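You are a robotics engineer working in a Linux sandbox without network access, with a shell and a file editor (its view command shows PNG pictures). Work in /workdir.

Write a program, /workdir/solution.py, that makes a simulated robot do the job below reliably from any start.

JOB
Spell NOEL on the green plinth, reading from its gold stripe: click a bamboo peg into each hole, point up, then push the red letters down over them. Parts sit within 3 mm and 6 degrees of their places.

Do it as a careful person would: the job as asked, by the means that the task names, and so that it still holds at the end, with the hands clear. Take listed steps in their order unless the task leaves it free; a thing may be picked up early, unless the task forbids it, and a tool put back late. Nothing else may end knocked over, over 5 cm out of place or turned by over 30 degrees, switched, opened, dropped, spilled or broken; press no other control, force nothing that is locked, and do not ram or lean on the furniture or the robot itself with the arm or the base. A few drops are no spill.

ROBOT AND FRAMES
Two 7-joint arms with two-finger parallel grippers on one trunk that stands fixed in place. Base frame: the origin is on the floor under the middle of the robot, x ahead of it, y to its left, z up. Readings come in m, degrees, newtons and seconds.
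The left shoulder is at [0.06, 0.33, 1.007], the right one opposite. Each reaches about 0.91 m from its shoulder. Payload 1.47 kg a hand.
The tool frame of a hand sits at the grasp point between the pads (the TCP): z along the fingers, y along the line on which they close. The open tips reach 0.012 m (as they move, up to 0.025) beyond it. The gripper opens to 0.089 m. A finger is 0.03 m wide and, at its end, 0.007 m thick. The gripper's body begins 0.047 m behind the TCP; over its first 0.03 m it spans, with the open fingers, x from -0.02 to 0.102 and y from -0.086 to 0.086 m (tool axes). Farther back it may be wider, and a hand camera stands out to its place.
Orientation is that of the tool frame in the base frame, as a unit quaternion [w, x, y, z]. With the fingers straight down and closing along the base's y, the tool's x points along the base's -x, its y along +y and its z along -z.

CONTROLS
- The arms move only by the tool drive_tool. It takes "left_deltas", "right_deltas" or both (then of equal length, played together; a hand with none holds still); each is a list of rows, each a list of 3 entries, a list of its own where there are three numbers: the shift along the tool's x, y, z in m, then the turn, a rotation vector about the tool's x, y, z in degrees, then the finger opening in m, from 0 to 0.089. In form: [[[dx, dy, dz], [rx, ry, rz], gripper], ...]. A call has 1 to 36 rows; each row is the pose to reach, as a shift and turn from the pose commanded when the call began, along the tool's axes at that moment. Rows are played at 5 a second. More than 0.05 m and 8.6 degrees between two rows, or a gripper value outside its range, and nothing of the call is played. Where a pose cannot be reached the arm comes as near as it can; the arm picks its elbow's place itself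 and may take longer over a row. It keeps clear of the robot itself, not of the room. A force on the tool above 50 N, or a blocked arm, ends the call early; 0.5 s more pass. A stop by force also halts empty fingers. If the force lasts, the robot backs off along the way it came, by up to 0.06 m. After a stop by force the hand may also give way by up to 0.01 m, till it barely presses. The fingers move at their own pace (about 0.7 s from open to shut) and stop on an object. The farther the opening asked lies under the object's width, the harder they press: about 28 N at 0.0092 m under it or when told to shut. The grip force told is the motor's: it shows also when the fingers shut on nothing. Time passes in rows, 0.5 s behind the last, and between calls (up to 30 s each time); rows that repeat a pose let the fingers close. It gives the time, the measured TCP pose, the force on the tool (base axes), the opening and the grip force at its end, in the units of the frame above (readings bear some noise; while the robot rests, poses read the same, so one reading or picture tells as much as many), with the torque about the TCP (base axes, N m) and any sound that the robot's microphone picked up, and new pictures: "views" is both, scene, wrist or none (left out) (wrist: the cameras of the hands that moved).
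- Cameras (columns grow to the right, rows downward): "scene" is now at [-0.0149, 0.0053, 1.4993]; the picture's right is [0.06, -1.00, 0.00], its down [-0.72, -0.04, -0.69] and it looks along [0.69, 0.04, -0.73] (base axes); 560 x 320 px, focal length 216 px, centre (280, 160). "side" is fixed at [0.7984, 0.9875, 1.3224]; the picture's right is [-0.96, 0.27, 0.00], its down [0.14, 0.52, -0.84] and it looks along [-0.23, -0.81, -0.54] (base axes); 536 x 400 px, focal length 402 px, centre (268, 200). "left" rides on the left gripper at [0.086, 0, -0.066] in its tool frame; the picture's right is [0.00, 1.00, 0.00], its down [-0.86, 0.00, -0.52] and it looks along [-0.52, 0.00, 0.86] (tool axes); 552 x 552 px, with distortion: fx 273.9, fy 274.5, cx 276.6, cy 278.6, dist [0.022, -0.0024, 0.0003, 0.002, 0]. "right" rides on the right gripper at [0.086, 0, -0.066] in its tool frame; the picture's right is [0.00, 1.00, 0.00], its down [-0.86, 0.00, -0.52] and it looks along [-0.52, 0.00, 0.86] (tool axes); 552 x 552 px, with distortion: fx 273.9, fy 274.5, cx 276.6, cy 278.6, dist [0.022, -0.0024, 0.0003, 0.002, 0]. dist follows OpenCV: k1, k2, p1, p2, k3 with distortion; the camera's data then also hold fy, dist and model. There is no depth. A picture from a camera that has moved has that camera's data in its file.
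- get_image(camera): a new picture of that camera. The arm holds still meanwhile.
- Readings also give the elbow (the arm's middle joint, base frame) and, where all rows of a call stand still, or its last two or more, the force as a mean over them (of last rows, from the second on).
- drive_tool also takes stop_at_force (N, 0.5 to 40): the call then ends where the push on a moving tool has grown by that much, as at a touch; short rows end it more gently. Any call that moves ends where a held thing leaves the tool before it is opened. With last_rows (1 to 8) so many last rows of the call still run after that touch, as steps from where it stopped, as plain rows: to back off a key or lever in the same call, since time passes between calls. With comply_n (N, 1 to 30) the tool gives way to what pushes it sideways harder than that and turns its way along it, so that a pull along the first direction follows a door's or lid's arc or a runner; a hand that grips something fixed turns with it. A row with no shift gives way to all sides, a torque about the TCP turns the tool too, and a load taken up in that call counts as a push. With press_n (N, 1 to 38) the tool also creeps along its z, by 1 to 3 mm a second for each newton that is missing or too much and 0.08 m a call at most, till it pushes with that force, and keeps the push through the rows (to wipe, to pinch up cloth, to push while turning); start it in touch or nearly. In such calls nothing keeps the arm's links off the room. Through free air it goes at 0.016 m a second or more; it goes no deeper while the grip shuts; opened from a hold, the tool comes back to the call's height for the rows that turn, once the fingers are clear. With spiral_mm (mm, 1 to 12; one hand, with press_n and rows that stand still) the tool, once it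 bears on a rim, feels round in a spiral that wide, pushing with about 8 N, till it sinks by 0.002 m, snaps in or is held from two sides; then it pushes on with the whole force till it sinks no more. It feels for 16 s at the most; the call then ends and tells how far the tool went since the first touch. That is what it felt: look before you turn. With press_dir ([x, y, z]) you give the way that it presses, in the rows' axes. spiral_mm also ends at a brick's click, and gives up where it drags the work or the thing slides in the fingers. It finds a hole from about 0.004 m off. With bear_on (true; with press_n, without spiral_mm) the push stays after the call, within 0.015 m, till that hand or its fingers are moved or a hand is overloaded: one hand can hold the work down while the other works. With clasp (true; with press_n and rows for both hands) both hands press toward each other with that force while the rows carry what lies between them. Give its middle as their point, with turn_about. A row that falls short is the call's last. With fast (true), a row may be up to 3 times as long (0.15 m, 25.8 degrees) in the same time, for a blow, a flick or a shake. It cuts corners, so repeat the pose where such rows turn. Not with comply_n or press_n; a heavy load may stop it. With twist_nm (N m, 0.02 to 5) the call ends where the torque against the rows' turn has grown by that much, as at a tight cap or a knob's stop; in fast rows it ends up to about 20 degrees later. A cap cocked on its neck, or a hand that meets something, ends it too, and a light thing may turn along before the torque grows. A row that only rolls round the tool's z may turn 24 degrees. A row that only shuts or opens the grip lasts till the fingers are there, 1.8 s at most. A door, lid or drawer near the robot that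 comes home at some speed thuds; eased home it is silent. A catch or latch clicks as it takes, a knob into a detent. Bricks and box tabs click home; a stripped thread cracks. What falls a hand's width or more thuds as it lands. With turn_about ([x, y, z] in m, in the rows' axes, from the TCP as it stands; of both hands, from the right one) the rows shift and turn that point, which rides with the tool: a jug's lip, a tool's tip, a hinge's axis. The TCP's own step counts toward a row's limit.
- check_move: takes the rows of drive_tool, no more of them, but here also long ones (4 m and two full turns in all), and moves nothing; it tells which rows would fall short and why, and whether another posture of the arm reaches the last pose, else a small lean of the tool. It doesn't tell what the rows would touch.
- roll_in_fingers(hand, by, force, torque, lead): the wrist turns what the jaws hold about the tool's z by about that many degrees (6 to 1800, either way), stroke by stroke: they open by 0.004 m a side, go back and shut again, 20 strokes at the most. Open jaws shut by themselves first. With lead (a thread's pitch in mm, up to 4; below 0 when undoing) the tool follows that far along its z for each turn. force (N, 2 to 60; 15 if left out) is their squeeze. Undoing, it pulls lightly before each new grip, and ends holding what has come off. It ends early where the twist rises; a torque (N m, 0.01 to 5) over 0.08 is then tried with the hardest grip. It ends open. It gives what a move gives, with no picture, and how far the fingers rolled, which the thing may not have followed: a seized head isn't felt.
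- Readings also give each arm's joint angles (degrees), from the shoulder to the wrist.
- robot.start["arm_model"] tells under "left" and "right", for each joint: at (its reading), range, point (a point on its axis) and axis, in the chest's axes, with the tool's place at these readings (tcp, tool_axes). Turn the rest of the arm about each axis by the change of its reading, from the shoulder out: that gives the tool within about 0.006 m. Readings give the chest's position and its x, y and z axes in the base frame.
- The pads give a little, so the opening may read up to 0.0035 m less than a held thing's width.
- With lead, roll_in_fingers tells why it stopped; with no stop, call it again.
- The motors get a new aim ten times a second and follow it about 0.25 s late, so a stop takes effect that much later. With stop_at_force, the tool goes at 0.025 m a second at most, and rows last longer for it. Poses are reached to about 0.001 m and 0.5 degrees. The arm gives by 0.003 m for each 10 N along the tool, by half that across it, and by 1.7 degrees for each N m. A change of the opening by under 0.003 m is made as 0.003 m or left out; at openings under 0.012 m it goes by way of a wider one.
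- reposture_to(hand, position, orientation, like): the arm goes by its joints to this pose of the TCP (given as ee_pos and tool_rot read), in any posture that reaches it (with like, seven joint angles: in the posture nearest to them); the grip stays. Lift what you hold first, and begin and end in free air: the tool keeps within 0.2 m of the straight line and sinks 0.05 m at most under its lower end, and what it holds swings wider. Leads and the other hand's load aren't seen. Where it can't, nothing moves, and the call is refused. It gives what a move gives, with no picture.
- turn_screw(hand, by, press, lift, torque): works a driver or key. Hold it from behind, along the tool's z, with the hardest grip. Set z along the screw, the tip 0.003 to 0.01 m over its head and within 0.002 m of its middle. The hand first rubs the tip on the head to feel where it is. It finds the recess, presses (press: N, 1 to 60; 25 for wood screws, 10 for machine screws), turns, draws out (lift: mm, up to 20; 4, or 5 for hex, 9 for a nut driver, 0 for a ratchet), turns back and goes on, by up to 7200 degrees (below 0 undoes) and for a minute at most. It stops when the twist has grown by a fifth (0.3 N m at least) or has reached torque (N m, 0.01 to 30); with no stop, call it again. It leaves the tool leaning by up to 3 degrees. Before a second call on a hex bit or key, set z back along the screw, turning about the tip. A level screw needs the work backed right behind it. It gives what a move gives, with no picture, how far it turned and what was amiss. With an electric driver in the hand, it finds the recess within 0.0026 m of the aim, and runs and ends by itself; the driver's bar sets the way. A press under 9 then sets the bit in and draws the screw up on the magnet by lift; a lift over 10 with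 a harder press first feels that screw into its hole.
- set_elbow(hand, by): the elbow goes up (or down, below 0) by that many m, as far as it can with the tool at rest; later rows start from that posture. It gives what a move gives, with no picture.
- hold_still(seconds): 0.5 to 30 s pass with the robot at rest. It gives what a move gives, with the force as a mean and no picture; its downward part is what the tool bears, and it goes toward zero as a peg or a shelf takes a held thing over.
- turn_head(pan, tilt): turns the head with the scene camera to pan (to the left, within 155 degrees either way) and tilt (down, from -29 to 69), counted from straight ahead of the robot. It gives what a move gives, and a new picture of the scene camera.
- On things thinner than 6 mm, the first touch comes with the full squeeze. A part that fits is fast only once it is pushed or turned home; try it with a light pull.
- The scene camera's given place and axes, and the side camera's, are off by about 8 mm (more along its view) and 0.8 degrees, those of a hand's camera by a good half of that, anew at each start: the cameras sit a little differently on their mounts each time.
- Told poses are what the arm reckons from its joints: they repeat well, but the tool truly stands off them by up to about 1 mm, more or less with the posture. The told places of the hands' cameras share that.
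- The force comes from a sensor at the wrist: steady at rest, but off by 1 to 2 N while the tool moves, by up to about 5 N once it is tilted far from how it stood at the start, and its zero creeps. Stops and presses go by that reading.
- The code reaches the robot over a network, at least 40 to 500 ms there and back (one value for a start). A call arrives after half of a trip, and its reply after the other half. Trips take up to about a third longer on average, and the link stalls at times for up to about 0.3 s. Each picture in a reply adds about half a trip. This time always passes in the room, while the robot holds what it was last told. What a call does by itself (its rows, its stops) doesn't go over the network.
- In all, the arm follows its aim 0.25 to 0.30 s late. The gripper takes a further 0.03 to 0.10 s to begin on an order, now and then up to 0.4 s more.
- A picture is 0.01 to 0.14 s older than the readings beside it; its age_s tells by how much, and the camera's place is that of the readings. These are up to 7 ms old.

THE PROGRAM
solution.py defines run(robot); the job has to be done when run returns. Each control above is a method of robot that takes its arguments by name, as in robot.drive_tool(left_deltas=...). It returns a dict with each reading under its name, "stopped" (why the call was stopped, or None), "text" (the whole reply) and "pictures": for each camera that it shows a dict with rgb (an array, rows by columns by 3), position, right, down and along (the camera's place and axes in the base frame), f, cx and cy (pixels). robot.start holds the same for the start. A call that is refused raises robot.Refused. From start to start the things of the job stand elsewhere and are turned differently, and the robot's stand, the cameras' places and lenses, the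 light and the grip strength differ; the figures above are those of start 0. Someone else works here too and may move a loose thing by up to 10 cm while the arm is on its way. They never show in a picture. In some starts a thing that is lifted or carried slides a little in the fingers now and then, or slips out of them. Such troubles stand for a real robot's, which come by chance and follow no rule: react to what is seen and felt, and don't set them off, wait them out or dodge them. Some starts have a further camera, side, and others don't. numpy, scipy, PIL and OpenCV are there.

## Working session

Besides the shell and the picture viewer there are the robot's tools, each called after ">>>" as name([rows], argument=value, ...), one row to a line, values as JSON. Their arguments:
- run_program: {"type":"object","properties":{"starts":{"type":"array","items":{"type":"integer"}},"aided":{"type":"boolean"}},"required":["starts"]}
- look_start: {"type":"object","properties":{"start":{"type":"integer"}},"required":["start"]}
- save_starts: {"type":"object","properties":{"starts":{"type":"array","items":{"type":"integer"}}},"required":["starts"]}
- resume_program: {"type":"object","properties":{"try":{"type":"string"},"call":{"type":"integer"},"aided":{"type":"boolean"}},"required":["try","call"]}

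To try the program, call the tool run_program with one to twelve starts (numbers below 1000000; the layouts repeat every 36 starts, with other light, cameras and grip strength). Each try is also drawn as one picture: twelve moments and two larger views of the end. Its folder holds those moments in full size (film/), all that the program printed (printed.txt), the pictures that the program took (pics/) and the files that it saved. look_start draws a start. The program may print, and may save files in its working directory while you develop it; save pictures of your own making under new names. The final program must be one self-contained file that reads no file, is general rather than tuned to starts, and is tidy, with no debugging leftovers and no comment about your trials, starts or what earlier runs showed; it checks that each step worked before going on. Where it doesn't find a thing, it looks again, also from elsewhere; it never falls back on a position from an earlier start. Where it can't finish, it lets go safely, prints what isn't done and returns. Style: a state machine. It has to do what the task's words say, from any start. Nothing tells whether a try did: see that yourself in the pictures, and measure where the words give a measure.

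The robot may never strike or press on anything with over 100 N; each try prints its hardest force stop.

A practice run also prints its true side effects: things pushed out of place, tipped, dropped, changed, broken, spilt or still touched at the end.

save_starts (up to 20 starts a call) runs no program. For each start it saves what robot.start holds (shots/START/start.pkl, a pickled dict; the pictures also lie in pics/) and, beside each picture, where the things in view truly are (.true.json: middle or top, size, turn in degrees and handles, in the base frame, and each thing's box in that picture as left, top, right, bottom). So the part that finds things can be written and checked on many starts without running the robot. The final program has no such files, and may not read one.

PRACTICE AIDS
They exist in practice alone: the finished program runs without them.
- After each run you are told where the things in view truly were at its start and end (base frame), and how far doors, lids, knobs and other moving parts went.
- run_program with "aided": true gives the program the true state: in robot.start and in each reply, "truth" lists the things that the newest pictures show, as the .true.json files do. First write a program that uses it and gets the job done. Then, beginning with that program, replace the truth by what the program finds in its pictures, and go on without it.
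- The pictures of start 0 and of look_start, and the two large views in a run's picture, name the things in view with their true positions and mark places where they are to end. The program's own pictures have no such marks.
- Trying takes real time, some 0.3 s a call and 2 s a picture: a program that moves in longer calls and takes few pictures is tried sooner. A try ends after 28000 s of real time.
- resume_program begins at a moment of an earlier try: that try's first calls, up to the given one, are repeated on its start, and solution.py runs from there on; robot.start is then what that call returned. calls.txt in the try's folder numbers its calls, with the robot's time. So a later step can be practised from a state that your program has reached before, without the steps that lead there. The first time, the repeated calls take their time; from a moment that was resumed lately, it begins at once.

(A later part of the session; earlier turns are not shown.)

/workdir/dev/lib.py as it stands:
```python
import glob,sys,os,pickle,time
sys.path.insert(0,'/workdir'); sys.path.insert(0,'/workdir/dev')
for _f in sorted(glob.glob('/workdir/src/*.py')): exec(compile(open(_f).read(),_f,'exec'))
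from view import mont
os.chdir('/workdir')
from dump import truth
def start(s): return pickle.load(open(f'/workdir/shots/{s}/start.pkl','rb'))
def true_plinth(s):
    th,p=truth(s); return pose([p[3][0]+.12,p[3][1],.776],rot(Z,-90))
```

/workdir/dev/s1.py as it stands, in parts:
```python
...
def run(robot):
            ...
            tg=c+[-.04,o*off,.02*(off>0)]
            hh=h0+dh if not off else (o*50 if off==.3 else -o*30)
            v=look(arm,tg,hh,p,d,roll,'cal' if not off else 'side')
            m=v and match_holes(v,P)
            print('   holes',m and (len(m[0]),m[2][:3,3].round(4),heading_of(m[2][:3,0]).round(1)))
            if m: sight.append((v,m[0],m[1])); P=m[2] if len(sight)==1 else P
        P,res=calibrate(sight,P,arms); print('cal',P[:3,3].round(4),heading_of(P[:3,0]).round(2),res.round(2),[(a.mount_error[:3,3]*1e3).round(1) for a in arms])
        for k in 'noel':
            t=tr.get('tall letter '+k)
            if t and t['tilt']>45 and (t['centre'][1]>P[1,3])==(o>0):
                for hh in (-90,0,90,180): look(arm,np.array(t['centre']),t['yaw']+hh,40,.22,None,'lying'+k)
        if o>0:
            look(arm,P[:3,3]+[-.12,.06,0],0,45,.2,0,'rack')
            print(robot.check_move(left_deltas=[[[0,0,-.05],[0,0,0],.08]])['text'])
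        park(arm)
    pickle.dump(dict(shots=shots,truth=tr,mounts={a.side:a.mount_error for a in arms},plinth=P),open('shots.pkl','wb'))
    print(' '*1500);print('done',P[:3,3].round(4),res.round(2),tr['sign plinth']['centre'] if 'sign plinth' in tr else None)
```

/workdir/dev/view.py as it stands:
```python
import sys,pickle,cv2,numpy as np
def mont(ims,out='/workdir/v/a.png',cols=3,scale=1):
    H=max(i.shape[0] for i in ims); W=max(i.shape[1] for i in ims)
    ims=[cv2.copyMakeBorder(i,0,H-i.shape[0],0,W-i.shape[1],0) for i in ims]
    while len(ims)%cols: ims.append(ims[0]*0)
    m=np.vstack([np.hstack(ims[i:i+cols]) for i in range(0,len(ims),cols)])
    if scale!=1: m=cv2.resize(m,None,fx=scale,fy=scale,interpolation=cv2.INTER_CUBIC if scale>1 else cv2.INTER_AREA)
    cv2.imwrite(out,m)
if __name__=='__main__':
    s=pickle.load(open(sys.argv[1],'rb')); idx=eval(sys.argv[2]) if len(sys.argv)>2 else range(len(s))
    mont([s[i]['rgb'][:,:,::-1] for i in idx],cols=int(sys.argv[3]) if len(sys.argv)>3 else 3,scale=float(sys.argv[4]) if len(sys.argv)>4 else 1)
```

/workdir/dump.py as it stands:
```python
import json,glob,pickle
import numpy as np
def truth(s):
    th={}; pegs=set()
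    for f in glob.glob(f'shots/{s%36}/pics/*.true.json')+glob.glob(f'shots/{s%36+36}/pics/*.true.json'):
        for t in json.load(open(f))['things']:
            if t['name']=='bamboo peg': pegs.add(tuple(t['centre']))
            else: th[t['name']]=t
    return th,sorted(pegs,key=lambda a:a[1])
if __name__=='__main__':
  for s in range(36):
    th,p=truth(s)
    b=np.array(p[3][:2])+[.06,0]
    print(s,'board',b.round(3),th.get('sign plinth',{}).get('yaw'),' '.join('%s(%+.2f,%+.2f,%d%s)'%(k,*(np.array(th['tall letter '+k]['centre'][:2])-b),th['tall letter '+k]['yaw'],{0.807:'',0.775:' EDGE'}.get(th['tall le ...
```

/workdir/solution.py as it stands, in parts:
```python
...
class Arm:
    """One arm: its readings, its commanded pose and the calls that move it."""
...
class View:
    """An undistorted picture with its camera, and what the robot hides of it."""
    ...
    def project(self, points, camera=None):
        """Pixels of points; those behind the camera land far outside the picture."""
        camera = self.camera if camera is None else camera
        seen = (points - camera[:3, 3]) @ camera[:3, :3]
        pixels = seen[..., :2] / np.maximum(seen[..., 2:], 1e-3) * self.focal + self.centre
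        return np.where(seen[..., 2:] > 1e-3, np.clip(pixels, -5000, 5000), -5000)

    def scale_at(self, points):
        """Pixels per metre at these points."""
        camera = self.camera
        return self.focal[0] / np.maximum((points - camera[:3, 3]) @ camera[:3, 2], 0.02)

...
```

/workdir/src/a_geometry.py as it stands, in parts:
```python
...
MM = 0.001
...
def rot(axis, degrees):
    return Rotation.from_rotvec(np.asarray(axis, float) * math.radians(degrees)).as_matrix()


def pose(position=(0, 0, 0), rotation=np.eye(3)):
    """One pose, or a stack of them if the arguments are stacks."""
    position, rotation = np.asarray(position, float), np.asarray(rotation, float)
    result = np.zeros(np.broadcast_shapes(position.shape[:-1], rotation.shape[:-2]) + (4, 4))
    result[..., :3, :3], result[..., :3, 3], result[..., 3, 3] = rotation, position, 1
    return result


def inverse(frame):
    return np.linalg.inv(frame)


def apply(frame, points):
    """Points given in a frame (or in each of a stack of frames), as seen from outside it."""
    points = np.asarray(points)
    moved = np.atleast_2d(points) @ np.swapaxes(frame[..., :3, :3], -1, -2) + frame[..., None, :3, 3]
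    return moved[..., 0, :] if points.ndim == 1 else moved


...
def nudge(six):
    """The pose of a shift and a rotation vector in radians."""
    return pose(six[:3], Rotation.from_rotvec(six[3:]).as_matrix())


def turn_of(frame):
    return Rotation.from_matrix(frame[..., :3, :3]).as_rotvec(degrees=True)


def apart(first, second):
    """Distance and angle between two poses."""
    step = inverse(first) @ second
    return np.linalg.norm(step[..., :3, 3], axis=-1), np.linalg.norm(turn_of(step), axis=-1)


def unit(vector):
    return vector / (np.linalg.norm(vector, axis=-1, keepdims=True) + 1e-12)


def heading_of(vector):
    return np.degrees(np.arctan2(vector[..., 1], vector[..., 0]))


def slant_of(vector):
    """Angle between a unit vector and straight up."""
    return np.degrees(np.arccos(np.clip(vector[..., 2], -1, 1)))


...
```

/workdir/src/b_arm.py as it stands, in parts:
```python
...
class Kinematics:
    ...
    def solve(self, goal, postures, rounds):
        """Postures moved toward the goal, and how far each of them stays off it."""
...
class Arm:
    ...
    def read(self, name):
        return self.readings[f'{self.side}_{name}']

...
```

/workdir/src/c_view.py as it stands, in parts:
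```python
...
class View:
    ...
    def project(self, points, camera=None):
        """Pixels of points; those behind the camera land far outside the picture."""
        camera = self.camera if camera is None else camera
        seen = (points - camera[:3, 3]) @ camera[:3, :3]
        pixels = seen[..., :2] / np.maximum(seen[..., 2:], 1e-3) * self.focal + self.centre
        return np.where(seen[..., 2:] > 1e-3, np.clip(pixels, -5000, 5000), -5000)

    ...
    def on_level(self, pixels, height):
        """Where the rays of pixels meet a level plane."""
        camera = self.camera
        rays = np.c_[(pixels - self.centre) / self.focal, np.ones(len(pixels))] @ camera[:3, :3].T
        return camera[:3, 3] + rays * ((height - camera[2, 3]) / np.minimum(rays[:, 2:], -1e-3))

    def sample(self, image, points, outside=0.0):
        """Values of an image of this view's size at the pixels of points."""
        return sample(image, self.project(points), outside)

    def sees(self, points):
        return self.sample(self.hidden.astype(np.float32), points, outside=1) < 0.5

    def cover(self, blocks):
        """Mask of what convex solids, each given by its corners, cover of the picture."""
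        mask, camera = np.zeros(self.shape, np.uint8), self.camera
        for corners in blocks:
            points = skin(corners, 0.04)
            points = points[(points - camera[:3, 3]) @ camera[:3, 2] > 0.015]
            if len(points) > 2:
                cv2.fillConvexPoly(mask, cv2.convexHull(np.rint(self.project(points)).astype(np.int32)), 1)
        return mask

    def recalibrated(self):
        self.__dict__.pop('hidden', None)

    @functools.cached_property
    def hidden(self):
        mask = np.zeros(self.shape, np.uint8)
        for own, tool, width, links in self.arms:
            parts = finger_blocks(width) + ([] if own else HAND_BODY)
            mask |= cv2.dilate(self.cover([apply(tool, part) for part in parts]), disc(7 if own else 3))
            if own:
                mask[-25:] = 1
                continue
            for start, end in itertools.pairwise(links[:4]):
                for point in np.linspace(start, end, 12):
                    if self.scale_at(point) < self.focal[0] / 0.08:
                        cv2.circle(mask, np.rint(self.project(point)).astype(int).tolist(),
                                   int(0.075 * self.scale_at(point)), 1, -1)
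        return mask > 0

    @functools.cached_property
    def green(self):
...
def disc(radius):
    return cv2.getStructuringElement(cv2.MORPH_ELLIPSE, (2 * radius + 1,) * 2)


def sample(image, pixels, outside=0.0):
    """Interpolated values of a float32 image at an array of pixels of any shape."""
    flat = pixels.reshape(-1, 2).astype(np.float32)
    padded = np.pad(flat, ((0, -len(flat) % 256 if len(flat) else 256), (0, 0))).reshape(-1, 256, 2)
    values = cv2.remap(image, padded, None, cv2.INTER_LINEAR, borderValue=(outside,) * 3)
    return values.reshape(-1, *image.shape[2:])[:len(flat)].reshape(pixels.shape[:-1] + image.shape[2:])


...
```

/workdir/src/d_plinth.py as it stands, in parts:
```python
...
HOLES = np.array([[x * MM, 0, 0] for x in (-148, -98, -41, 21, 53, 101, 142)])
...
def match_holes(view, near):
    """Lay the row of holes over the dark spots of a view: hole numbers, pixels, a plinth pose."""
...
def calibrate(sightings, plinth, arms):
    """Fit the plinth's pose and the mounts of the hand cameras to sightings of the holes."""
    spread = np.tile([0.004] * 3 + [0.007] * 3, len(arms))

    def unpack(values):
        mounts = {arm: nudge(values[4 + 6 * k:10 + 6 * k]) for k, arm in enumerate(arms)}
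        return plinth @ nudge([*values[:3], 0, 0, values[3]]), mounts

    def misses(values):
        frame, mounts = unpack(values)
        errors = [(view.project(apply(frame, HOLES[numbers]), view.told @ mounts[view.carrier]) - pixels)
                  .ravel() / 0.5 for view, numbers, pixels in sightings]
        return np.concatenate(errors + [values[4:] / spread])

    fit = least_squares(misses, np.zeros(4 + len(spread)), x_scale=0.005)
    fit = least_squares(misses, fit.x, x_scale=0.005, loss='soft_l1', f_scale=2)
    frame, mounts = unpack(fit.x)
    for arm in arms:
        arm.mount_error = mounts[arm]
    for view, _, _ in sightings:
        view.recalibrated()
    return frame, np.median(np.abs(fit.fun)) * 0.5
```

```bash
cd /workdir
sed -i 's/spread = np.tile(\[0.004\] \* 3 + \[0.007\] \* 3, len(arms))/spread = np.tile([0.004, 0.004, 0.008, 0.007, 0.007, 0.007], len(arms))/' src/d_plinth.py
cat >> dev/lib.py <<'E'
def load(tag):
    d=pickle.load(open(glob.glob(f'runs/{tag}*/shots.pkl')[0],'rb')); V=[]
    arms=None
    for s in d['shots']:
        if arms is None:
            rd=dict(s['rd']); arms={h:Arm(None,rd,h) for h in('left','right')}
            for h in arms: arms[h].mount_error=d['mounts'][h]
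        rd.update(s['rd']); v=View(s['pic'],list(arms.values()),arms.get(s['cam'])); v.tag=s['tag']; V.append(v)
    return d,V
SETS=['012_start0']+['013_start%d'%s for s in(46,49,57,58,61,68)]
def crop(v,c,r=.08,size=220,gamma=.7):
    p=v.project(np.array(c)); k=size/2/(r*v.scale_at(np.array(c)))
    M=np.array([[k,0,size/2-k*p[0]],[0,k,size/2-k*p[1]]])
    im=cv2.warpAffine(v.rgb,M,(size,size),flags=cv2.INTER_CUBIC); return (255*(im.clip(0,255)/255)**gamma)[:,:,::-1].astype(np.uint8).copy(),M
E
cat > dev/t2.py <<'E'
from lib import *
ims=[]
for t in SETS:
    d,V=load(t)
    for v in V:
        if v.tag.startswith('lying'):
            im,_=crop(v,d['truth']['tall letter '+v.tag[-1]]['centre'],size=240); cv2.putText(im,t[-2:]+v.tag[-1],(3,15),0,.5,(255,255,255)); ims.append(im)
mont(ims,cols=8)
E
cd dev; python3 t2.py
```

```text
(no output)
```

View /workdir/v/a.png

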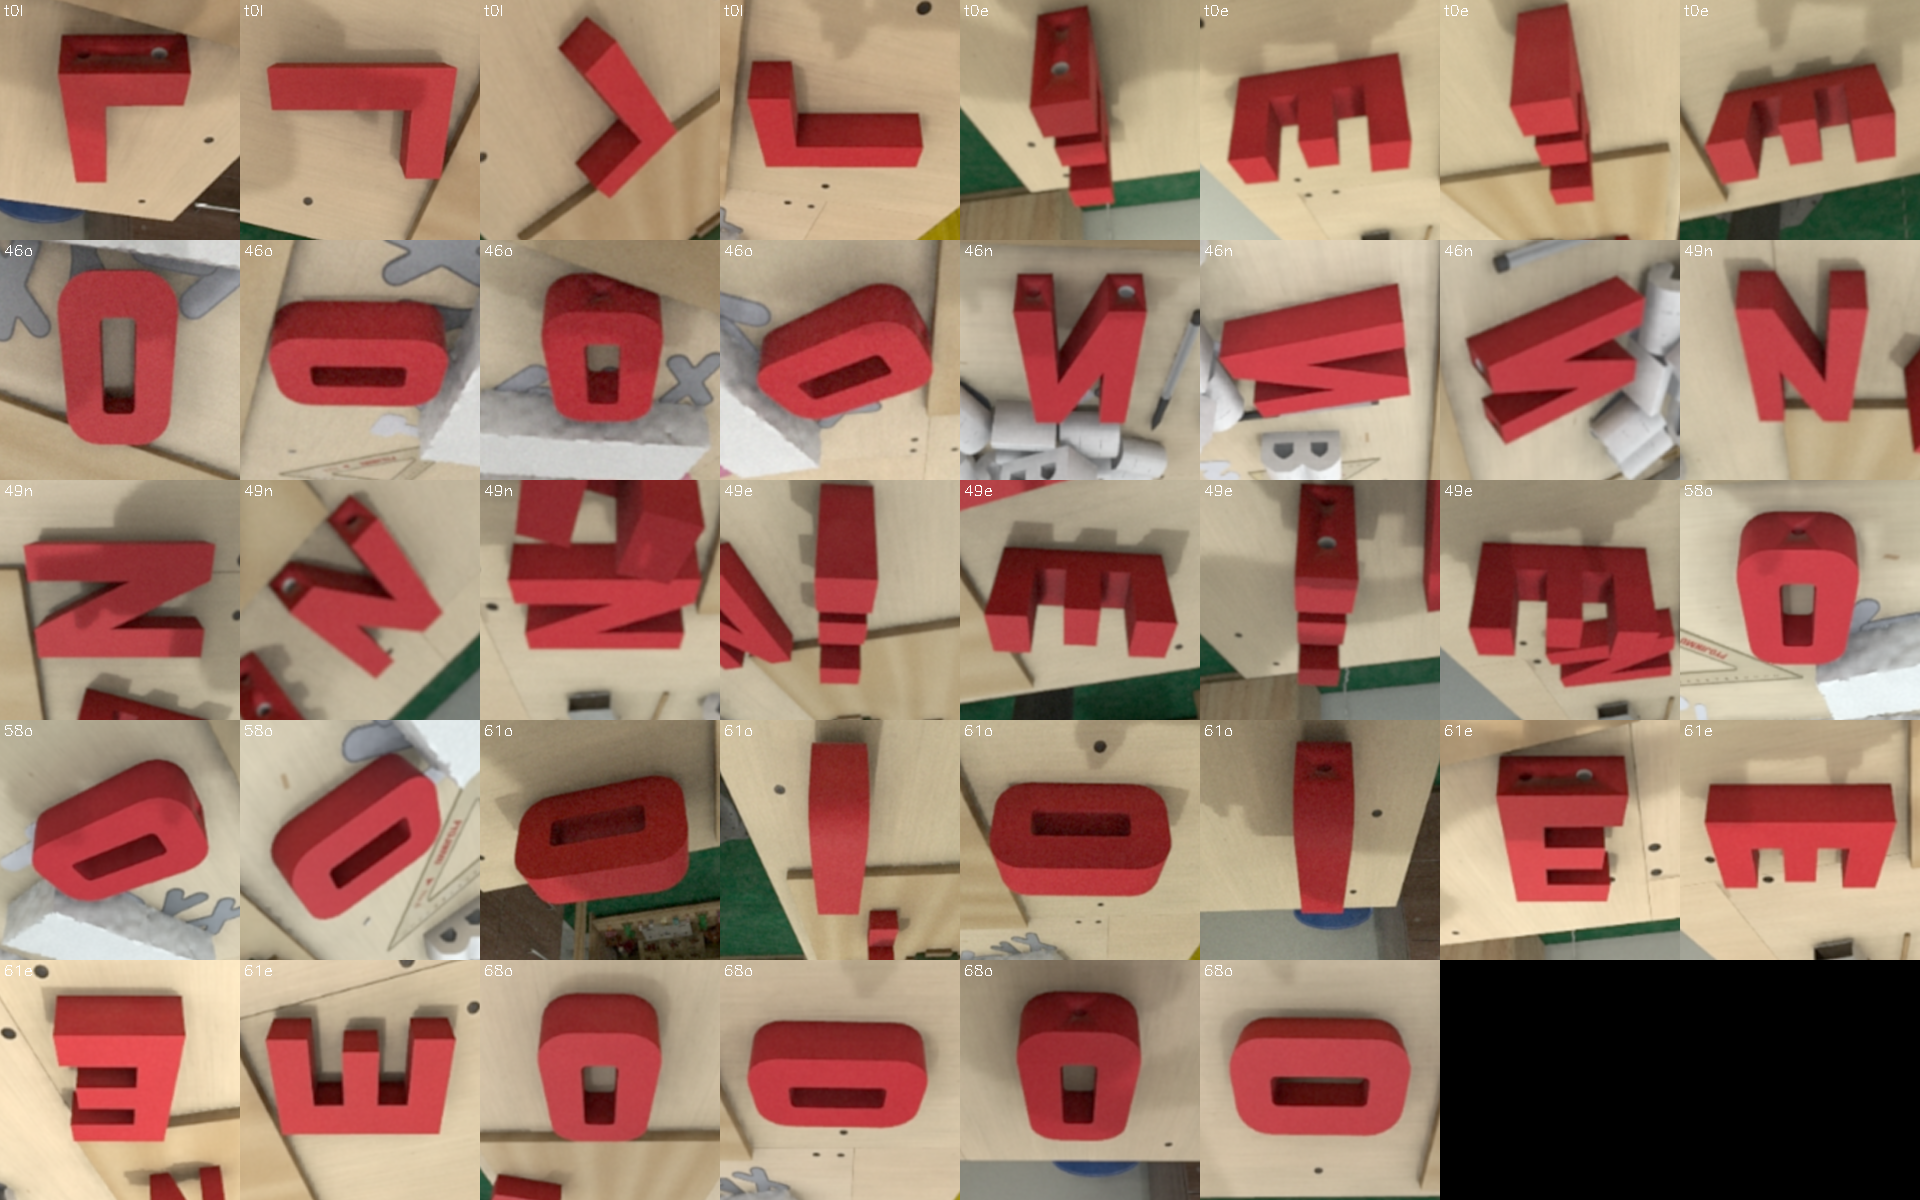

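```bash
cd /workdir && python3 - <<'E'
s=open('src/c_view.py').read()
s=s.replace("""    def recalibrated(self):
        self.__dict__.pop('hidden', None)
""","""    def recalibrated(self):
        self.__dict__.pop('hidden', None)

    def depths(self, points):
        camera = self.camera
        return (points - camera[:3, 3]) @ camera[:3, 2]
""")
s=s.replace("""        camera = self.camera
        return self.focal[0] / np.maximum((points - camera[:3, 3]) @ camera[:3, 2], 0.02)
""","""        return self.focal[0] / np.maximum(self.depths(points), 0.02)
""")
s=s.replace("""        mask, camera = np.zeros(self.shape, np.uint8), self.camera
""","""        mask = np.zeros(self.shape, np.uint8)
""")
s=s.replace("points = points[(points - camera[:3, 3]) @ camera[:3, 2] > 0.015]","points = points[self.depths(points) > 0.015]")
s=s.replace("""    @functools.cached_property
    def wood(self):""","""    @functools.cached_property
    def red(self):
        \"\"\"From 1 on the letters' red to -1 on other colours, and 0 where the picture can't tell.\"\"\"
        red, green, blue = np.moveaxis(self.rgb, 2, 0)
        redness = np.clip((red - 1.9 * np.maximum(green, blue) - 4) / (0.3 * red + 4), -1, 1)
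        screened = self.hidden | (cv2.dilate(self.green.astype(np.uint8), disc(1)) > 0)
        return np.where(screened & (redness < 0), redness * 0.3 * ~self.hidden, redness).astype(np.float32)

    @functools.cached_property
    def wood(self):""")
s=s.replace("""        self.__dict__.pop('hidden', None)
""","""        for name in ('hidden', 'red'):
            self.__dict__.pop(name, None)
""")
open('src/c_view.py','w').write(s)
E
cat > src/e_letters.py <<'E'
# ---------------------------------------------------------------------------- the letters

LETTER_SIZE = np.array([0.07, 0.03, 0.11])
BOARD, TABLE = -0.024, -0.036          # their levels, from the plinth's top
RESTS = [np.eye(3), rot(X, 180), rot(X, 90), rot(X, -90), rot(Y, 90), rot(Y, -90)]


class Shape:
    """A letter: convex outlines in millimetres, drawn out to the letter's thickness."""

    def __init__(self, outlines, holes, place, look_alikes):
        self.outlines = [np.array(outline, np.float32) for outline in outlines]
        self.holes = np.array(holes) * MM
        self.seat = pose([place * MM, 0, LETTER_SIZE[2] / 2])
        self.look_alikes = [np.eye(3), *look_alikes]
        self.pieces = [np.array([[x, y, z] for y in (-15, 15) for x, z in outline]) * MM
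                       for outline in outlines]
        grid = np.mgrid[-35:36:2.5, -15:16:2.5, -55:56:2.5]
        solid = np.array([[self.covers(x, z) for z in grid[2, 0, 0]] for x in grid[0, :, 0, 0]])
        solid = np.broadcast_to(solid[:, None], grid.shape[1:])
        depth, points = ndimage.distance_transform_cdt(np.pad(solid, 1))[1:-1, 1:-1, 1:-1], np.moveaxis(grid, 0, 3) * MM
        self.surface = points[depth == 1]
        self.sparse = points[::2, ::3, ::2][depth[::2, ::3, ::2] == 1]
        self.core = points[2::4, 2::4, 2::5][depth[2::4, 2::4, 2::5] > 1]

    def covers(self, x, z):
        return any(cv2.pointPolygonTest(outline, (x, z), False) >= 0 for outline in self.outlines)

    def alike(self, first, second, distance, angle):
        """Whether two poses give the same silhouettes, within a distance and an angle."""
        distances, angles = apart(first, second @ pose(rotation=self.look_alikes))
        return distances[0] < distance and angles.min() < angle

    def distinct(self, turns, angle):
        """The orientations that differ from each other by more than an angle."""
        kept = []
        for turn in turns:
            cosines = np.einsum('aij,bij->ab', np.reshape(kept, (-1, 3, 3)), turn @ self.look_alikes)
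            if not (cosines > 1 + 2 * math.cos(math.radians(angle))).any():
                kept.append(turn)
        return np.array(kept)

    @functools.cached_property
    def resting_turns(self):
        return self.distinct([rot(Z, yaw) @ rest for rest in RESTS for yaw in range(0, 360, 15)], 5)

    @functools.cached_property
    def all_turns(self):
        return self.distinct(Rotation.random(6000, random_state=0).as_matrix(), 17)


def bar(left, right, low, high):
    return [(left, low), (right, low), (right, high), (left, high)]


O_SIDE = [(11, -55), (18, -54.2), (23.5, -51.9), (28.3, -48.3), (31.9, -43.5), (34.2, -38), (35, -32),
          (35, 32), (34.2, 38), (31.9, 43.5), (28.3, 48.3), (23.5, 51.9), (18, 54.2), (11, 55)]
SHAPES = {
    'N': Shape([bar(-35, -15, -55, 55), bar(15, 35, -55, 55),
                [(-35, 55), (-35, 50), (13, -55), (35, -55), (35, -50), (-13, 55)]],
               (-25, 25), -123, [rot(Y, 180)]),
    'O': Shape([O_SIDE, [(-x, z) for x, z in O_SIDE], bar(-12, 12, 31, 55), bar(-12, 12, -55, -31)],
               (0,), -41, [rot(Y, 180), rot(Z, 180), rot(X, 180)]),
    'E': Shape([bar(-35, -11, -55, 55), bar(-35, 35, -55, -31), bar(-35, 27, -11, 11), bar(-35, 35, 31, 55)],
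               (-20, 12), 41, [rot(X, 180)]),
    'L': Shape([bar(-35, -11, -55, 55), bar(-35, 35, -55, -31)], (-22, 19), 123, []),
}


def silhouette(view, letters):
    """Mask of letters, given as pairs of a name and a pose (which may squash the letter)."""
    mask = np.zeros(view.shape, np.uint8)
    for name, frame in letters:
        for piece in SHAPES[name].pieces:
            corners = apply(frame, piece)
            if view.depths(corners).min() > 0.01:
                hull = cv2.convexHull(np.rint(view.project(corners) * 16).astype(np.int32))
                cv2.fillConvexPoly(mask, hull, 1, shift=4)
    return mask


class Evidence:
    """What some views show of red, apart from what other letters explain."""

    def __init__(self, views, others=()):
        self.views = views
        self.images = []
        for view in views:
            explained = cv2.dilate(silhouette(view, others), disc(2))
            self.images.append(np.where(explained, np.minimum(view.red, 0), view.red))

    def compare(self, name, frame):
        """Areas over all views: the silhouette on red, on other colours, and red right beside it."""
        totals = np.zeros(3)
        for view, image in zip(self.views, self.images):
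            mask = silhouette(view, [(name, frame)])
            left, top, width, height = cv2.boundingRect(mask)
            if width:
                scale = view.scale_at(frame[:3, 3])
                near, far = (min(math.ceil(size * scale), 40) for size in (1.5 * MM, 8 * MM))
                window = np.s_[max(top - far, 0):top + height + far, max(left - far, 0):left + width + far]
                mask, part = mask[window], image[window]
                inner, beside = cv2.erode(mask, disc(near)), cv2.dilate(mask, disc(far)) - cv2.dilate(mask, disc(near))
                totals += np.array([(part.clip(0) * mask).sum(), -(part.clip(None, 0) * inner).sum(),
                                    (part.clip(0) * beside).sum()]) / max(scale, 700) ** 2
        return totals

    def misfit(self, name, frame):
        on_red, off_red, beside = self.compare(name, frame)
        return (off_red + beside) / (on_red + off_red) if on_red > 3e-4 else 1.0

    def edge_equations(self, name, frame, reach):
        """How far the silhouette's edges are from the red's edges, and how a move changes that."""
        slopes, gaps = [np.zeros((0, 6))], [np.zeros(0)]
        for view, image in zip(self.views, self.images):
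            starts, ends = [], []
            for piece in SHAPES[name].pieces:
                corners = apply(frame, piece)
                if view.depths(corners).min() > 0.01:
                    hull = cv2.convexHull(view.project(corners).astype(np.float32), returnPoints=False)[:, 0]
                    starts.append(corners[hull])
                    ends.append(corners[np.roll(hull, -1)])
            if not starts:
                continue
            starts, ends = np.vstack(starts), np.vstack(ends)
            counts = np.ceil(np.linalg.norm(ends - starts, axis=1) / 0.007).astype(int)
            edge = np.repeat(np.arange(len(counts)), counts)
            share = (np.arange(len(edge)) - (np.cumsum(counts) - counts)[edge] + 0.5) / counts[edge]
            points = starts[edge] + share[:, None] * (ends - starts)[edge]
            normals = unit((view.project(ends) - view.project(starts))[edge, ::-1] * [1, -1])
            pixels, scales = view.project(points), view.scale_at(points)
            own = silhouette(view, [(name, frame)]).astype(np.float32)
            steps = np.linspace(-1, 1, 25) * np.maximum(reach * scales, 3)[:, None]
            profiles = sample(image, pixels[:, None] + steps[..., None] * normals[:, None])
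            rows = np.arange(len(points))
            last = np.cumsum(profiles - 0.3 * np.linspace(-1, 1, 25), axis=1).argmax(1).clip(0, 23)
            inside, outside = profiles[rows, last], profiles[rows, last + 1]
            across = steps[rows, last] + np.clip(inside / (inside - outside + 1e-6), -1, 2) * steps[:, 13]
            spot = pixels + across[:, None] * normals
            good = ((sample(own, pixels + 2 * normals) < 0.3) & (sample(image, spot - 2 * normals) > 0.5)
                    & (sample(image, spot + 2 * normals) < -0.1))
            ahead = -((pixels - view.centre) * normals).sum(1, keepdims=True) / view.focal[0]
            pushes = np.hstack([normals, ahead]) @ view.camera[:3, :3].T
            weights = (good / np.hypot(0.7 / scales, 0.8 * MM) / 3)[:, None]
            slopes.append(np.hstack([pushes, np.cross(points - frame[:3, 3], pushes)]) * weights)
            gaps.append(across / scales * weights[:, 0])
        return np.vstack(slopes), np.concatenate(gaps)

    def refine(self, name, frame, stiffness, reaches=(14, 10, 7, 4, 3)):
        """Move a pose until its silhouettes fit; the stiffness holds it to where it began."""
        moved = np.zeros(6)
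        for reach in reaches:
            slopes, gaps = self.edge_equations(name, frame, reach * MM)
            step = np.zeros(6)
            for _ in range(3):
                trust = slopes.T / (1 + ((gaps - slopes @ step) / (0.15 * reach)) ** 2)
                step = np.linalg.solve(trust @ slopes + stiffness, trust @ gaps - stiffness @ moved)
            moved += step
            frame = pose(frame[:3, 3] + step[:3], nudge(step)[:3, :3] @ frame[:3, :3])
        return frame


def stiffness(*spreads):
    """For a pose that may give by three lengths and three angles."""
    return np.diag(np.r_[spreads[:3], np.radians(spreads[3:])] ** -2.0)


AT_REST = stiffness(0.02, 0.02, 0.5 * MM, 0.3, 0.3, 20)
ANYHOW = stiffness(0.02, 0.02, 0.02, 20, 20, 20)


class RedSpace:
    """The cells over the table that look red from all sides."""

    CELL, RIM = 0.006, 14

    def __init__(self, evidence, low, high):
        self.corner = np.array(low) - self.CELL * self.RIM
        size = np.ceil((np.array(high) - low) / self.CELL).astype(int)
        cells = np.argwhere(np.ones(size, bool)) + self.RIM
        votes = np.zeros(len(cells))
        for view, image in zip(evidence.views, evidence.images):
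            seen = view.sample(cv2.dilate(image, disc(1)), self.corner + cells * self.CELL)
            cells, votes = cells[seen > -0.5], (votes + (seen > 0.5))[seen > -0.5]
        self.scores = np.full(size + 2 * self.RIM, -1.5, np.float32)
        self.scores[tuple(cells.T)] = np.where(votes >= min(2, len(evidence.views)), 1, -0.2)
        self.red = np.argwhere(ndimage.binary_erosion(self.scores > 0))

    def guesses(self, shape, turns, levels=None):
        """Poses of a letter that fill the red cells best, a few for each place."""
        found, strides = [], np.array(self.scores.strides) // self.scores.itemsize
        near = ndimage.maximum_filter(self.scores[..., self.RIM:-self.RIM] > 0, 5) \
            & ndimage.maximum_filter(ndimage.binary_erosion(self.scores > 0)[..., self.RIM:-self.RIM], 7)
        cells = np.argwhere(near) + [0, 0, self.RIM]
        cells = cells[(cells >= self.RIM - 2).all(1) & (cells < np.array(self.scores.shape) - self.RIM + 2).all(1)]
        cells = cells[cells.sum(1) % 2 == 0] if levels else cells[(cells % 2 == 0).all(1)]
        if len(cells) > 60000:
            cells = cells[::len(cells) // 60000 + 1]
        for turn in turns:
            centres, heights = cells, self.corner[2] + cells[:, 2] * self.CELL
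            if levels:
                wanted = np.array(levels) + np.abs(turn[2]) @ LETTER_SIZE / 2
                nearest = wanted[np.abs(heights[:, None] - wanted).argmin(1)]
                level = np.abs(heights - nearest) < self.CELL / 2
                centres, heights = cells[level], nearest[level]
            offsets = np.rint(shape.core @ turn.T / self.CELL).astype(int) @ strides
            bases = centres @ strides
            likely = np.flatnonzero(self.scores.ravel()[bases[:, None] + offsets[::7]].mean(1) > 0.1)
            scores = self.scores.ravel()[bases[likely, None] + offsets].mean(1)
            while len(likely) and scores.max() > 0.3:
                best = likely[scores.argmax()]
                found.append((scores.max(), pose([*(self.corner + centres[best] * self.CELL)[:2], heights[best]], turn)))
                elsewhere = np.abs(centres[likely] - centres[best]).max(1) > 6
                likely, scores = likely[elsewhere], scores[elsewhere]
        kept = []
        for _, frame in sorted(found, key=lambda guess: -guess[0])[:400]:
            rivals = [other for other in kept if np.linalg.norm(other[:3, 3] - frame[:3, 3]) < 0.045]
            if len(rivals) < 4 and len(kept) < 20 and not any(shape.alike(frame, other, 0.02, 35) for other in rivals):
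                kept.append(frame)
        return kept


@dataclass
class Sighting:
    """Where a letter was found, how badly that fits, and how much worse its best rival fits."""
    frame: np.ndarray
    misfit: float
    lead: float


def find_letters(views, names, others, low, high, top):
    """Sightings of the named letters within a box; the others are pairs of name and pose."""
    found = {}
    for tumbled in (False, True):
        missing = [name for name in names if name not in found]
        known = [*others, *((name, sighting.frame) for name, sighting in found.items())]
        if not missing:
            break
        evidence = Evidence(views, known)
        space, fits = RedSpace(evidence, low, high), {}
        for name in missing:
            shape = SHAPES[name]
            guesses = space.guesses(shape, shape.resting_turns, [top + TABLE, top + BOARD, top])
            fits[name] = [(evidence.refine(name, frame, AT_REST), 1.0) for frame in guesses]
            if tumbled:
                fits[name] += [(evidence.refine(name, frame, ANYHOW, (14, 14, 10, 10, 7, 4, 3)), 0.98)
                               for frame in space.guesses(shape, shape.all_turns) + guesses]
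        ranked, chosen = {}, {}
        while True:
            evidence = Evidence(views, [*known, *chosen.items()])
            options = [(evidence.compare(name, frame) @ [favour, -2, -1], name, frame)
                       for name in fits if name not in chosen for frame, favour in fits[name]]
            options.sort(key=lambda option: -option[0])
            if not options or options[0][0] < 1e-3:
                break
            chosen[options[0][1]], ranked[options[0][1]] = options[0][2], options
        for name, frame in chosen.items():
            evidence = Evidence(views, [*known, *(pair for pair in chosen.items() if pair[0] != name)])
            rivals = [gain for gain, other, rival in ranked[name] if apart(frame, rival)[0] < 0.05
                      and not (other == name and SHAPES[name].alike(frame, rival, 0.012, 15))]
            sighting = Sighting(frame, evidence.misfit(name, frame), 1 - max(rivals, default=0) / ranked[name][0][0])
            if sighting.misfit < (0.12 if tumbled else 0.04):
                found[name] = sighting
    return found


def hole_contrast(views, name, frame, others):
    """How plainly the lower end of a letter at this pose shows holes; None if it isn't seen."""
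    shape, results = SHAPES[name], []
    patch = np.mgrid[-7:7.1:1, -8:8.1:1, -55:-54].reshape(3, -1).T * MM
    for view in views:
        sight = view.camera[:3, 3] - apply(frame, -Z * 0.055)
        if -unit(sight) @ frame[:3, 2] < 0.55 or np.linalg.norm(sight) > 0.3:
            continue
        points = apply(frame, np.vstack([patch + X * hole for hole in shape.holes]))
        nearer = [pair for pair in others if view.depths(pair[1][:3, 3]) < view.depths(frame[:3, 3])]
        redness = view.sample(view.red, points)
        if (view.sees(points).all() and (redness > 0).mean() > 0.75
                and not view.sample(silhouette(view, nearer).astype(np.float32), points).any()):
            blur = max(0.8 * MM * view.scale_at(points[0]), 0.5)
            shades = view.sample(cv2.GaussianBlur(view.rgb, (0, 0), blur), points)[:, 0].reshape(len(shape.holes), -1)
            plane = np.c_[patch[:, :2], np.ones(len(patch))]
            rest = shades.T - plane @ np.linalg.lstsq(plane, shades.T, rcond=None)[0]
            results.append((np.linalg.norm(sight), (rest.std(0) / shades.mean(1)).mean()))
    return min(results)[1] if results else None


E
cat > dev/t3.py <<'E'
from lib import *
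def overlay(V,L,name='/workdir/v/a.png',cols=6,scale=.55):
    ims=[]
    for v in V:
        im=v.rgb[:,:,::-1].clip(0,255).astype(np.uint8).copy()
        for k,f in L:
            c,_=cv2.findContours(silhouette(v,[(k,f)]),cv2.RETR_LIST,cv2.CHAIN_APPROX_NONE); cv2.drawContours(im,c,-1,(255,255,0),1)
        ims.append(im)
    mont(ims,name,cols,scale)
if __name__=='__main__':
  for t in SETS:
    d,V=load(t); P=d['plinth']; t0=time.time()
    W=[v for v in V if not v.tag.startswith('lying') and v.tag!='rack']
    c=P[:3,3]
    F=find_letters(W,'NOEL',[],c+[-.25,-.6,TABLE],c+[.25,.6,.12],c[2])
    print(t,round(time.time()-t0,1),'s')
    for k,s in F.items():
        tr=d['truth']['tall letter '+k.lower()]; f=s.frame
        oth=[(n,x.frame) for n,x in F.items() if n!=k]
        hc=[hole_contrast(V,k,f@pose(rotation=R),oth) for R in SHAPES[k].look_alikes[:2]]
        print('  ',k,((f[:3,3]-tr['centre'])*1e3).round(1),'yaw',heading_of(f[:3,0]).round(1),tr['yaw'],'tilt',slant_of(f[:3,2]).round(1),'mis %.3f lead %.3f'%(s.misfit,s.lead),[h and round(h,3) for h in hc])
    if t.endswith(sys.argv[1]): overlay(V,[(k,s.frame) for k,s in F.items()])
E
cd dev; python3 t3.py 49
```

```text
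012_start0 5.1 s
   N [ 0.2 -0.6 -0.9] yaw 6.0 6.0 tilt 0.3 mis 0.009 lead 0.156 [None, np.float64(0.02)]
   O [-0.4 -0.2 -0.8] yaw -2.1 178.0 tilt 0.1 mis 0.031 lead 0.275 [None, np.float64(0.006)]
   E [ 1.2 -1.7 -0.7] yaw 130.7 -15.0 tilt 89.9 mis 0.035 lead 0.352 [np.float64(0.118), np.float64(0.014)]
   L [-0.8  0.4 -0.5] yaw -164.5 -164.0 tilt 91.2 mis 0.025 lead 0.362 [np.float64(0.167)]
013_start46 3.9 s
   E [ 0.2 -1.3 -0.7] yaw 60.8 60.0 tilt 0.2 mis 0.004 lead 0.108 [None, np.float64(0.005)]
   L [-0.8 -0.  -1. ] yaw -88.1 -88.0 tilt 0.1 mis 0.011 lead 0.689 [None]
   N [ 1.7 -0.5 -1.6] yaw -88.3 92.0 tilt 89.8 mis 0.013 lead 0.137 [None, np.float64(0.135)]
   O [ 0.5  1.9 -1.3] yaw -67.5 -68.0 tilt 90.5 mis 0.015 lead 1.000 [np.float64(0.123), None]
013_start49 7.8 s
   O [-1.3  1.   0.9] yaw 106.9 -74.0 tilt 0.1 mis 0.011 lead 0.175 [None, np.float64(0.077)]
   L [-0.8  0.9  0.8] yaw -23.4 -23.0 tilt 0.3 mis 0.027 lead 1.000 [None]
   N [0.9 2.5 3. ] yaw 2.0 179.0 tilt 85.9 mis 0.037 lead 0.047 [np.float64(0.049), np.float64(0.215)]
   E [2.3 1.2 1.6] yaw -148.1 165.0 tilt 90.1 mis 0.049 lead 0.355 [np.float64(0.163), np.float64(0.011)]
013_start57 4.2 s
   E [-0.1 -1.   0.3] yaw 89.1 89.0 tilt 0.4 mis 0.002 lead 0.090 [None, np.float64(0.029)]
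   N [-0.  -1.   0.5] yaw -96.2 -98.0 tilt 0.2 mis 0.004 lead 0.059 [None, np.float64(0.012)]
   L [-0.3 -0.6  0.1] yaw -80.0 -79.0 tilt 0.4 mis 0.033 lead 0.553 [None]
   O [-0.7 -0.9  0.2] yaw 56.2 56.0 tilt 179.9 mis 0.036 lead 0.338 [np.float64(0.005), None]
013_start58 3.6 s
   N [-0.8 -0.1  0.3] yaw -149.7 -150.0 tilt 0.2 mis 0.009 lead 0.164 [None, None]
   E [-1.  -0.4  0.2] yaw -97.7 -99.0 tilt 0.3 mis 0.003 lead 0.121 [None, np.float64(0.004)]
   O [-0.1 -0.9 -0.1] yaw -95.2 84.0 tilt 89.2 mis 0.009 lead 0.365 [None, np.float64(0.128)]
013_start61 3.1 s
   N [ 0.  -0.9 -0.3] yaw 3.9 4.0 tilt 0.3 mis 0.009 lead 0.090 [None, None]
   L [ 0.3 -0.4 -0.2] yaw 88.2 88.0 tilt 0.2 mis 0.012 lead 0.544 [None]
   E [ 1.4 -0.9 -0.9] yaw -14.0 -14.0 tilt 89.5 mis 0.032 lead 0.290 [np.float64(0.022), np.float64(0.176)]
013_start68 4.1 s
   N [-0.8 -0.5  0.8] yaw 95.0 95.0 tilt 0.3 mis 0.004 lead 0.058 [None, np.float64(0.007)]
   E [-0.8  0.3  0.8] yaw 56.0 57.0 tilt 0.1 mis 0.010 lead 0.240 [None, None]
   L [-0.8 -0.8  1.1] yaw 155.2 155.0 tilt 0.0 mis 0.057 lead 0.623 [None]
```

View /workdir/v/a.png

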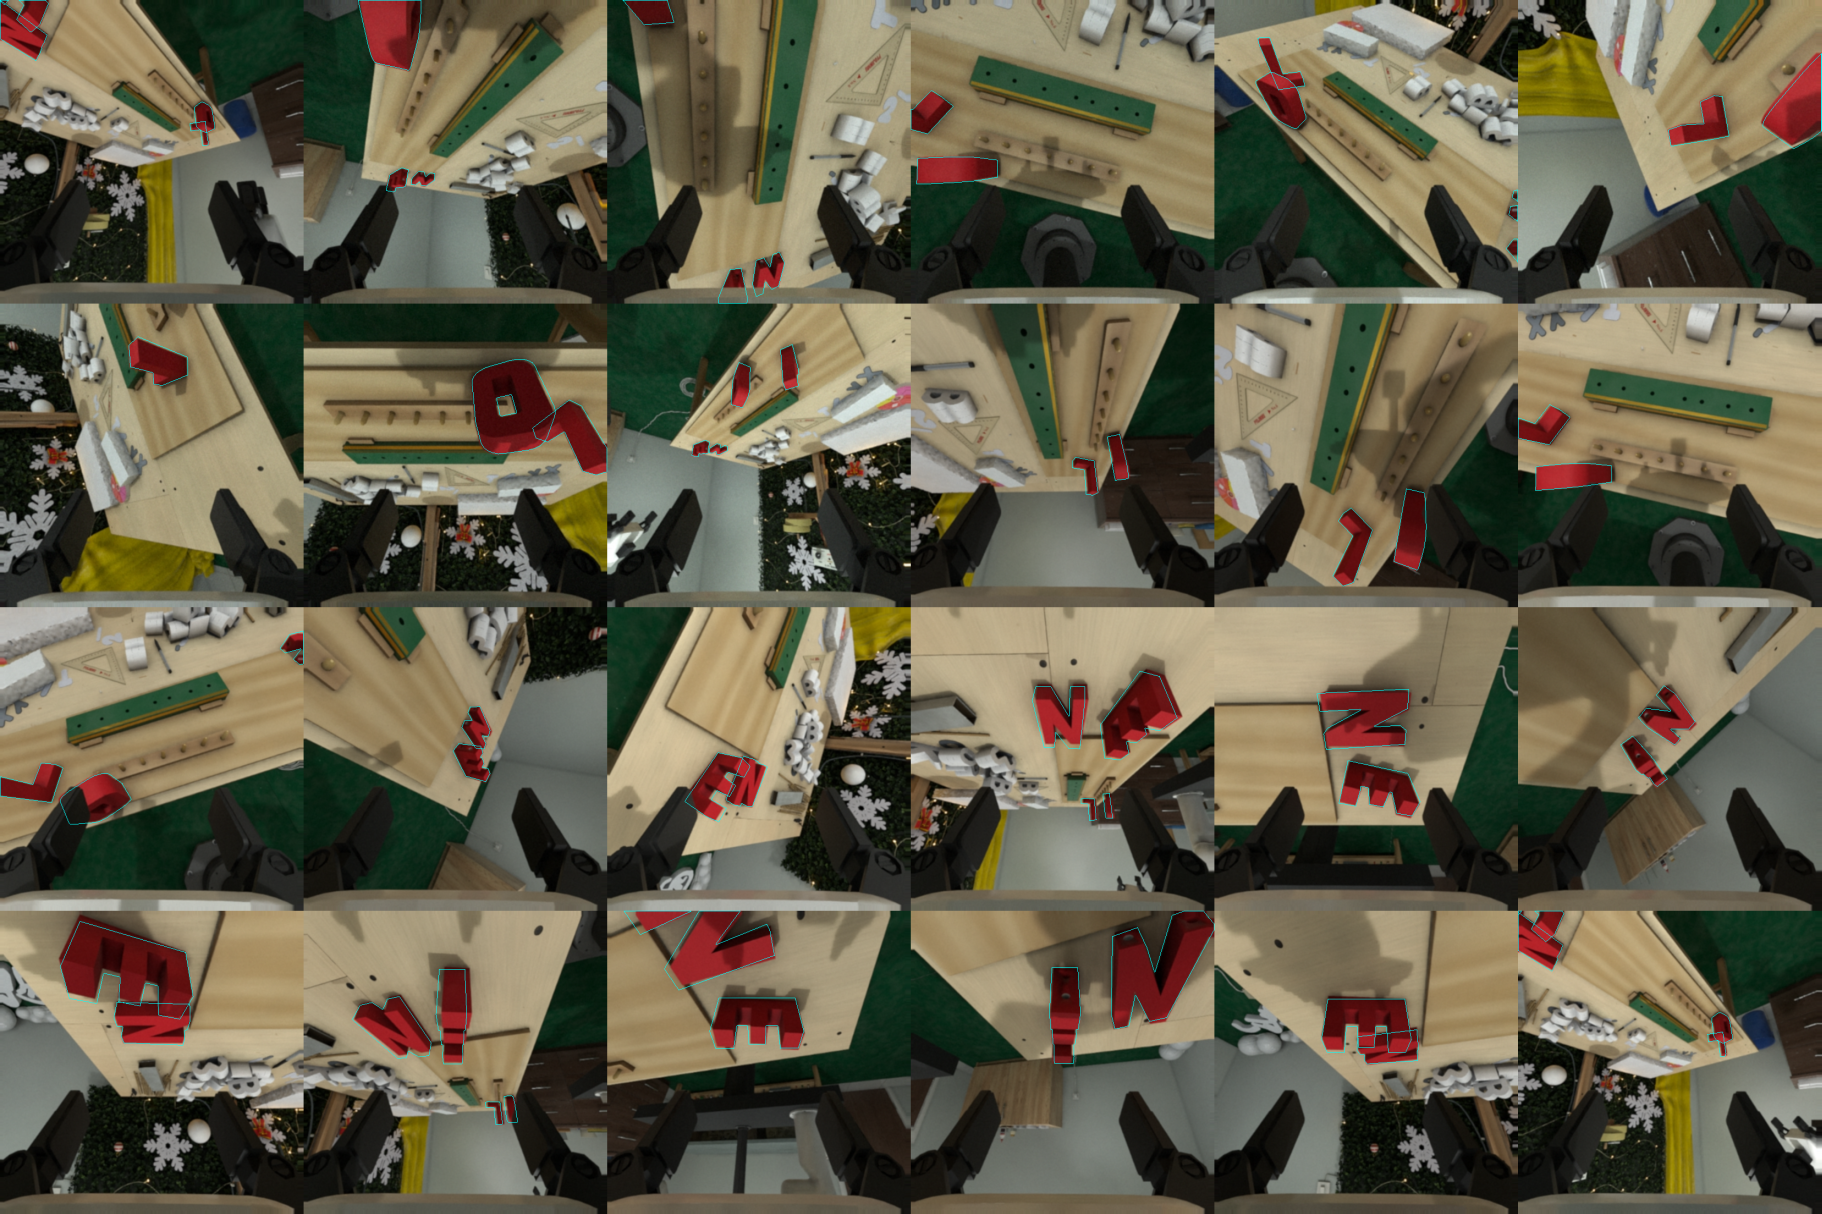

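```bash
cd /workdir && sed -i 's/mask\[-25:\] = 1/mask[-70:] = 1/' src/c_view.py && cat > dev/t4.py <<'E'
from lib import *
from t3 import overlay
hs=[]
for t in SETS:
    d,V=load(t); P=d['plinth']
    for side in('left','right'):
        S=[(v,*m[:2]) for v in V if v.carrier.side==side and v.tag in('cal','rack','side') and (m:=match_holes(v,P))]
        arm=S[0][0].carrier; Q,res=calibrate(S,P,[arm])
        e=[np.linalg.norm(v.project(apply(Q,HOLES[n]))-px,axis=1).mean().round(2).item() for v,n,px in S]
        for v,n,px in S:
            w=apply(inverse(Q),v.on_level(px,Q[2,3])); h=np.full(7,np.nan); h[n]=(w-HOLES[n])[:,0]*1e3; hs.append(h)
        print(t,side,((Q[:3,3]-true_plinth(int(t.split('start')[1]))[:3,3])*1e3).round(1),heading_of(Q[:3,0]).round(2),res.round(2),(arm.mount_error[:3,3]*1e3).round(1),turn_of(arm.mount_error).round(2),e)
print(np.nanmean(hs,0).round(2))
d,V=load('013_start58'); t=d['truth']['tall letter l']; f=pose(t['centre'],rot(Z,t['yaw'])); print(Evidence(V).compare('L',f))
overlay(V,[('L',f)])
E
cd dev; python3 t4.py
```

```text
012_start0 left [-1.   0.1 -0.3] -90.02 0.1 [-8.3  0.6  0.5] [ 0.05  0.07 -0.2 ] [0.15, 0.18, 0.21, 0.16, 0.21, 0.18]
012_start0 right [-0.1 -0.8 -0.3] -90.16 0.08 [-0.8  2.6 -4.3] [0.03 0.3  0.11] [0.16, 0.11, 0.12, 0.18]
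013_start46 left [-1.4  0.1  0.3] -89.92 0.13 [ 2.3 -1.2 -1.2] [ 0.29  0.21 -0.27] [0.21, 0.27, 0.15, 0.17, 0.14, 0.2]
013_start46 right [-0.1 -1.3 -0.3] -90.36 0.08 [ 1.2 -0.3  4.6] [ 0.08 -0.14 -0.09] [0.11, 0.12, 0.16, 0.24]
013_start49 left [0.4 0.9 0.5] -90.04 0.07 [ 0.  -0.2 -0.4] [ 0.03 -0.05  0.09] [0.25, 0.13, 0.08, 0.12, 0.25]
013_start49 right [-1.5  2.  -0.6] -89.93 0.5 [2.3 3.5 4.1] [-0.16  0.04 -0.38] [0.74, 0.66, 0.91, 0.94]
013_start57 left [-0.9 -0.8  0.3] -90.08 0.15 [4.7 5.2 8.1] [-0.35 -0.4  -0.07] [0.17, 0.27, 0.24, 0.29, 0.17, 0.24]
013_start57 right [-0.4 -1.8  1.5] -90.34 0.1 [-2.4  2.7 -4.9] [ 0.59 -0.31 -0.38] [0.16, 0.09, 0.19, 0.2]
013_start58 left [ 0.8 -0.8  0.1] -89.98 0.17 [-0.5  3.9  9. ] [-0.52 -0.03 -0.66] [0.35, 0.24, 0.24, 0.3, 0.22, 0.23]
013_start58 right [-0.4  0.3 -0.8] -90.2 0.1 [ 5.2  3.9 -1.3] [-0.33 -0.15  0.03] [0.14, 0.18, 0.19, 0.16]
013_start61 left [-0.8 -0.4  0.2] -90.1 0.07 [-1.3  3.4  4.2] [-0.3   0.4  -0.33] [0.14, 0.1, 0.09, 0.24, 0.17]
013_start61 right [ 0.3 -0.6 -0.5] -90.04 0.12 [ 0.1 -4.3 -8.1] [-0.06 -0.38  0.35] [0.16, 0.2, 0.14, 0.2, 0.21]
013_start68 left [-0.7 -1.2 -0.3] -89.94 0.2 [ 1.  -6.4 14.8] [-0.15  0.11 -0.52] [0.29, 0.43, 0.41, 0.6, 0.26, 0.26]
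013_start68 right [-0.1 -0.2  0.6] -90.13 0.07 [3.1 2.8 0.8] [ 0.01 -0.17 -0.02] [0.13, 0.1, 0.12, 0.12]
[ 0.05  0.01  0.05  0.06 -0.03 -0.05 -0.04]
[2.84554115e-02 3.07194539e-04 1.23751722e-05]
```

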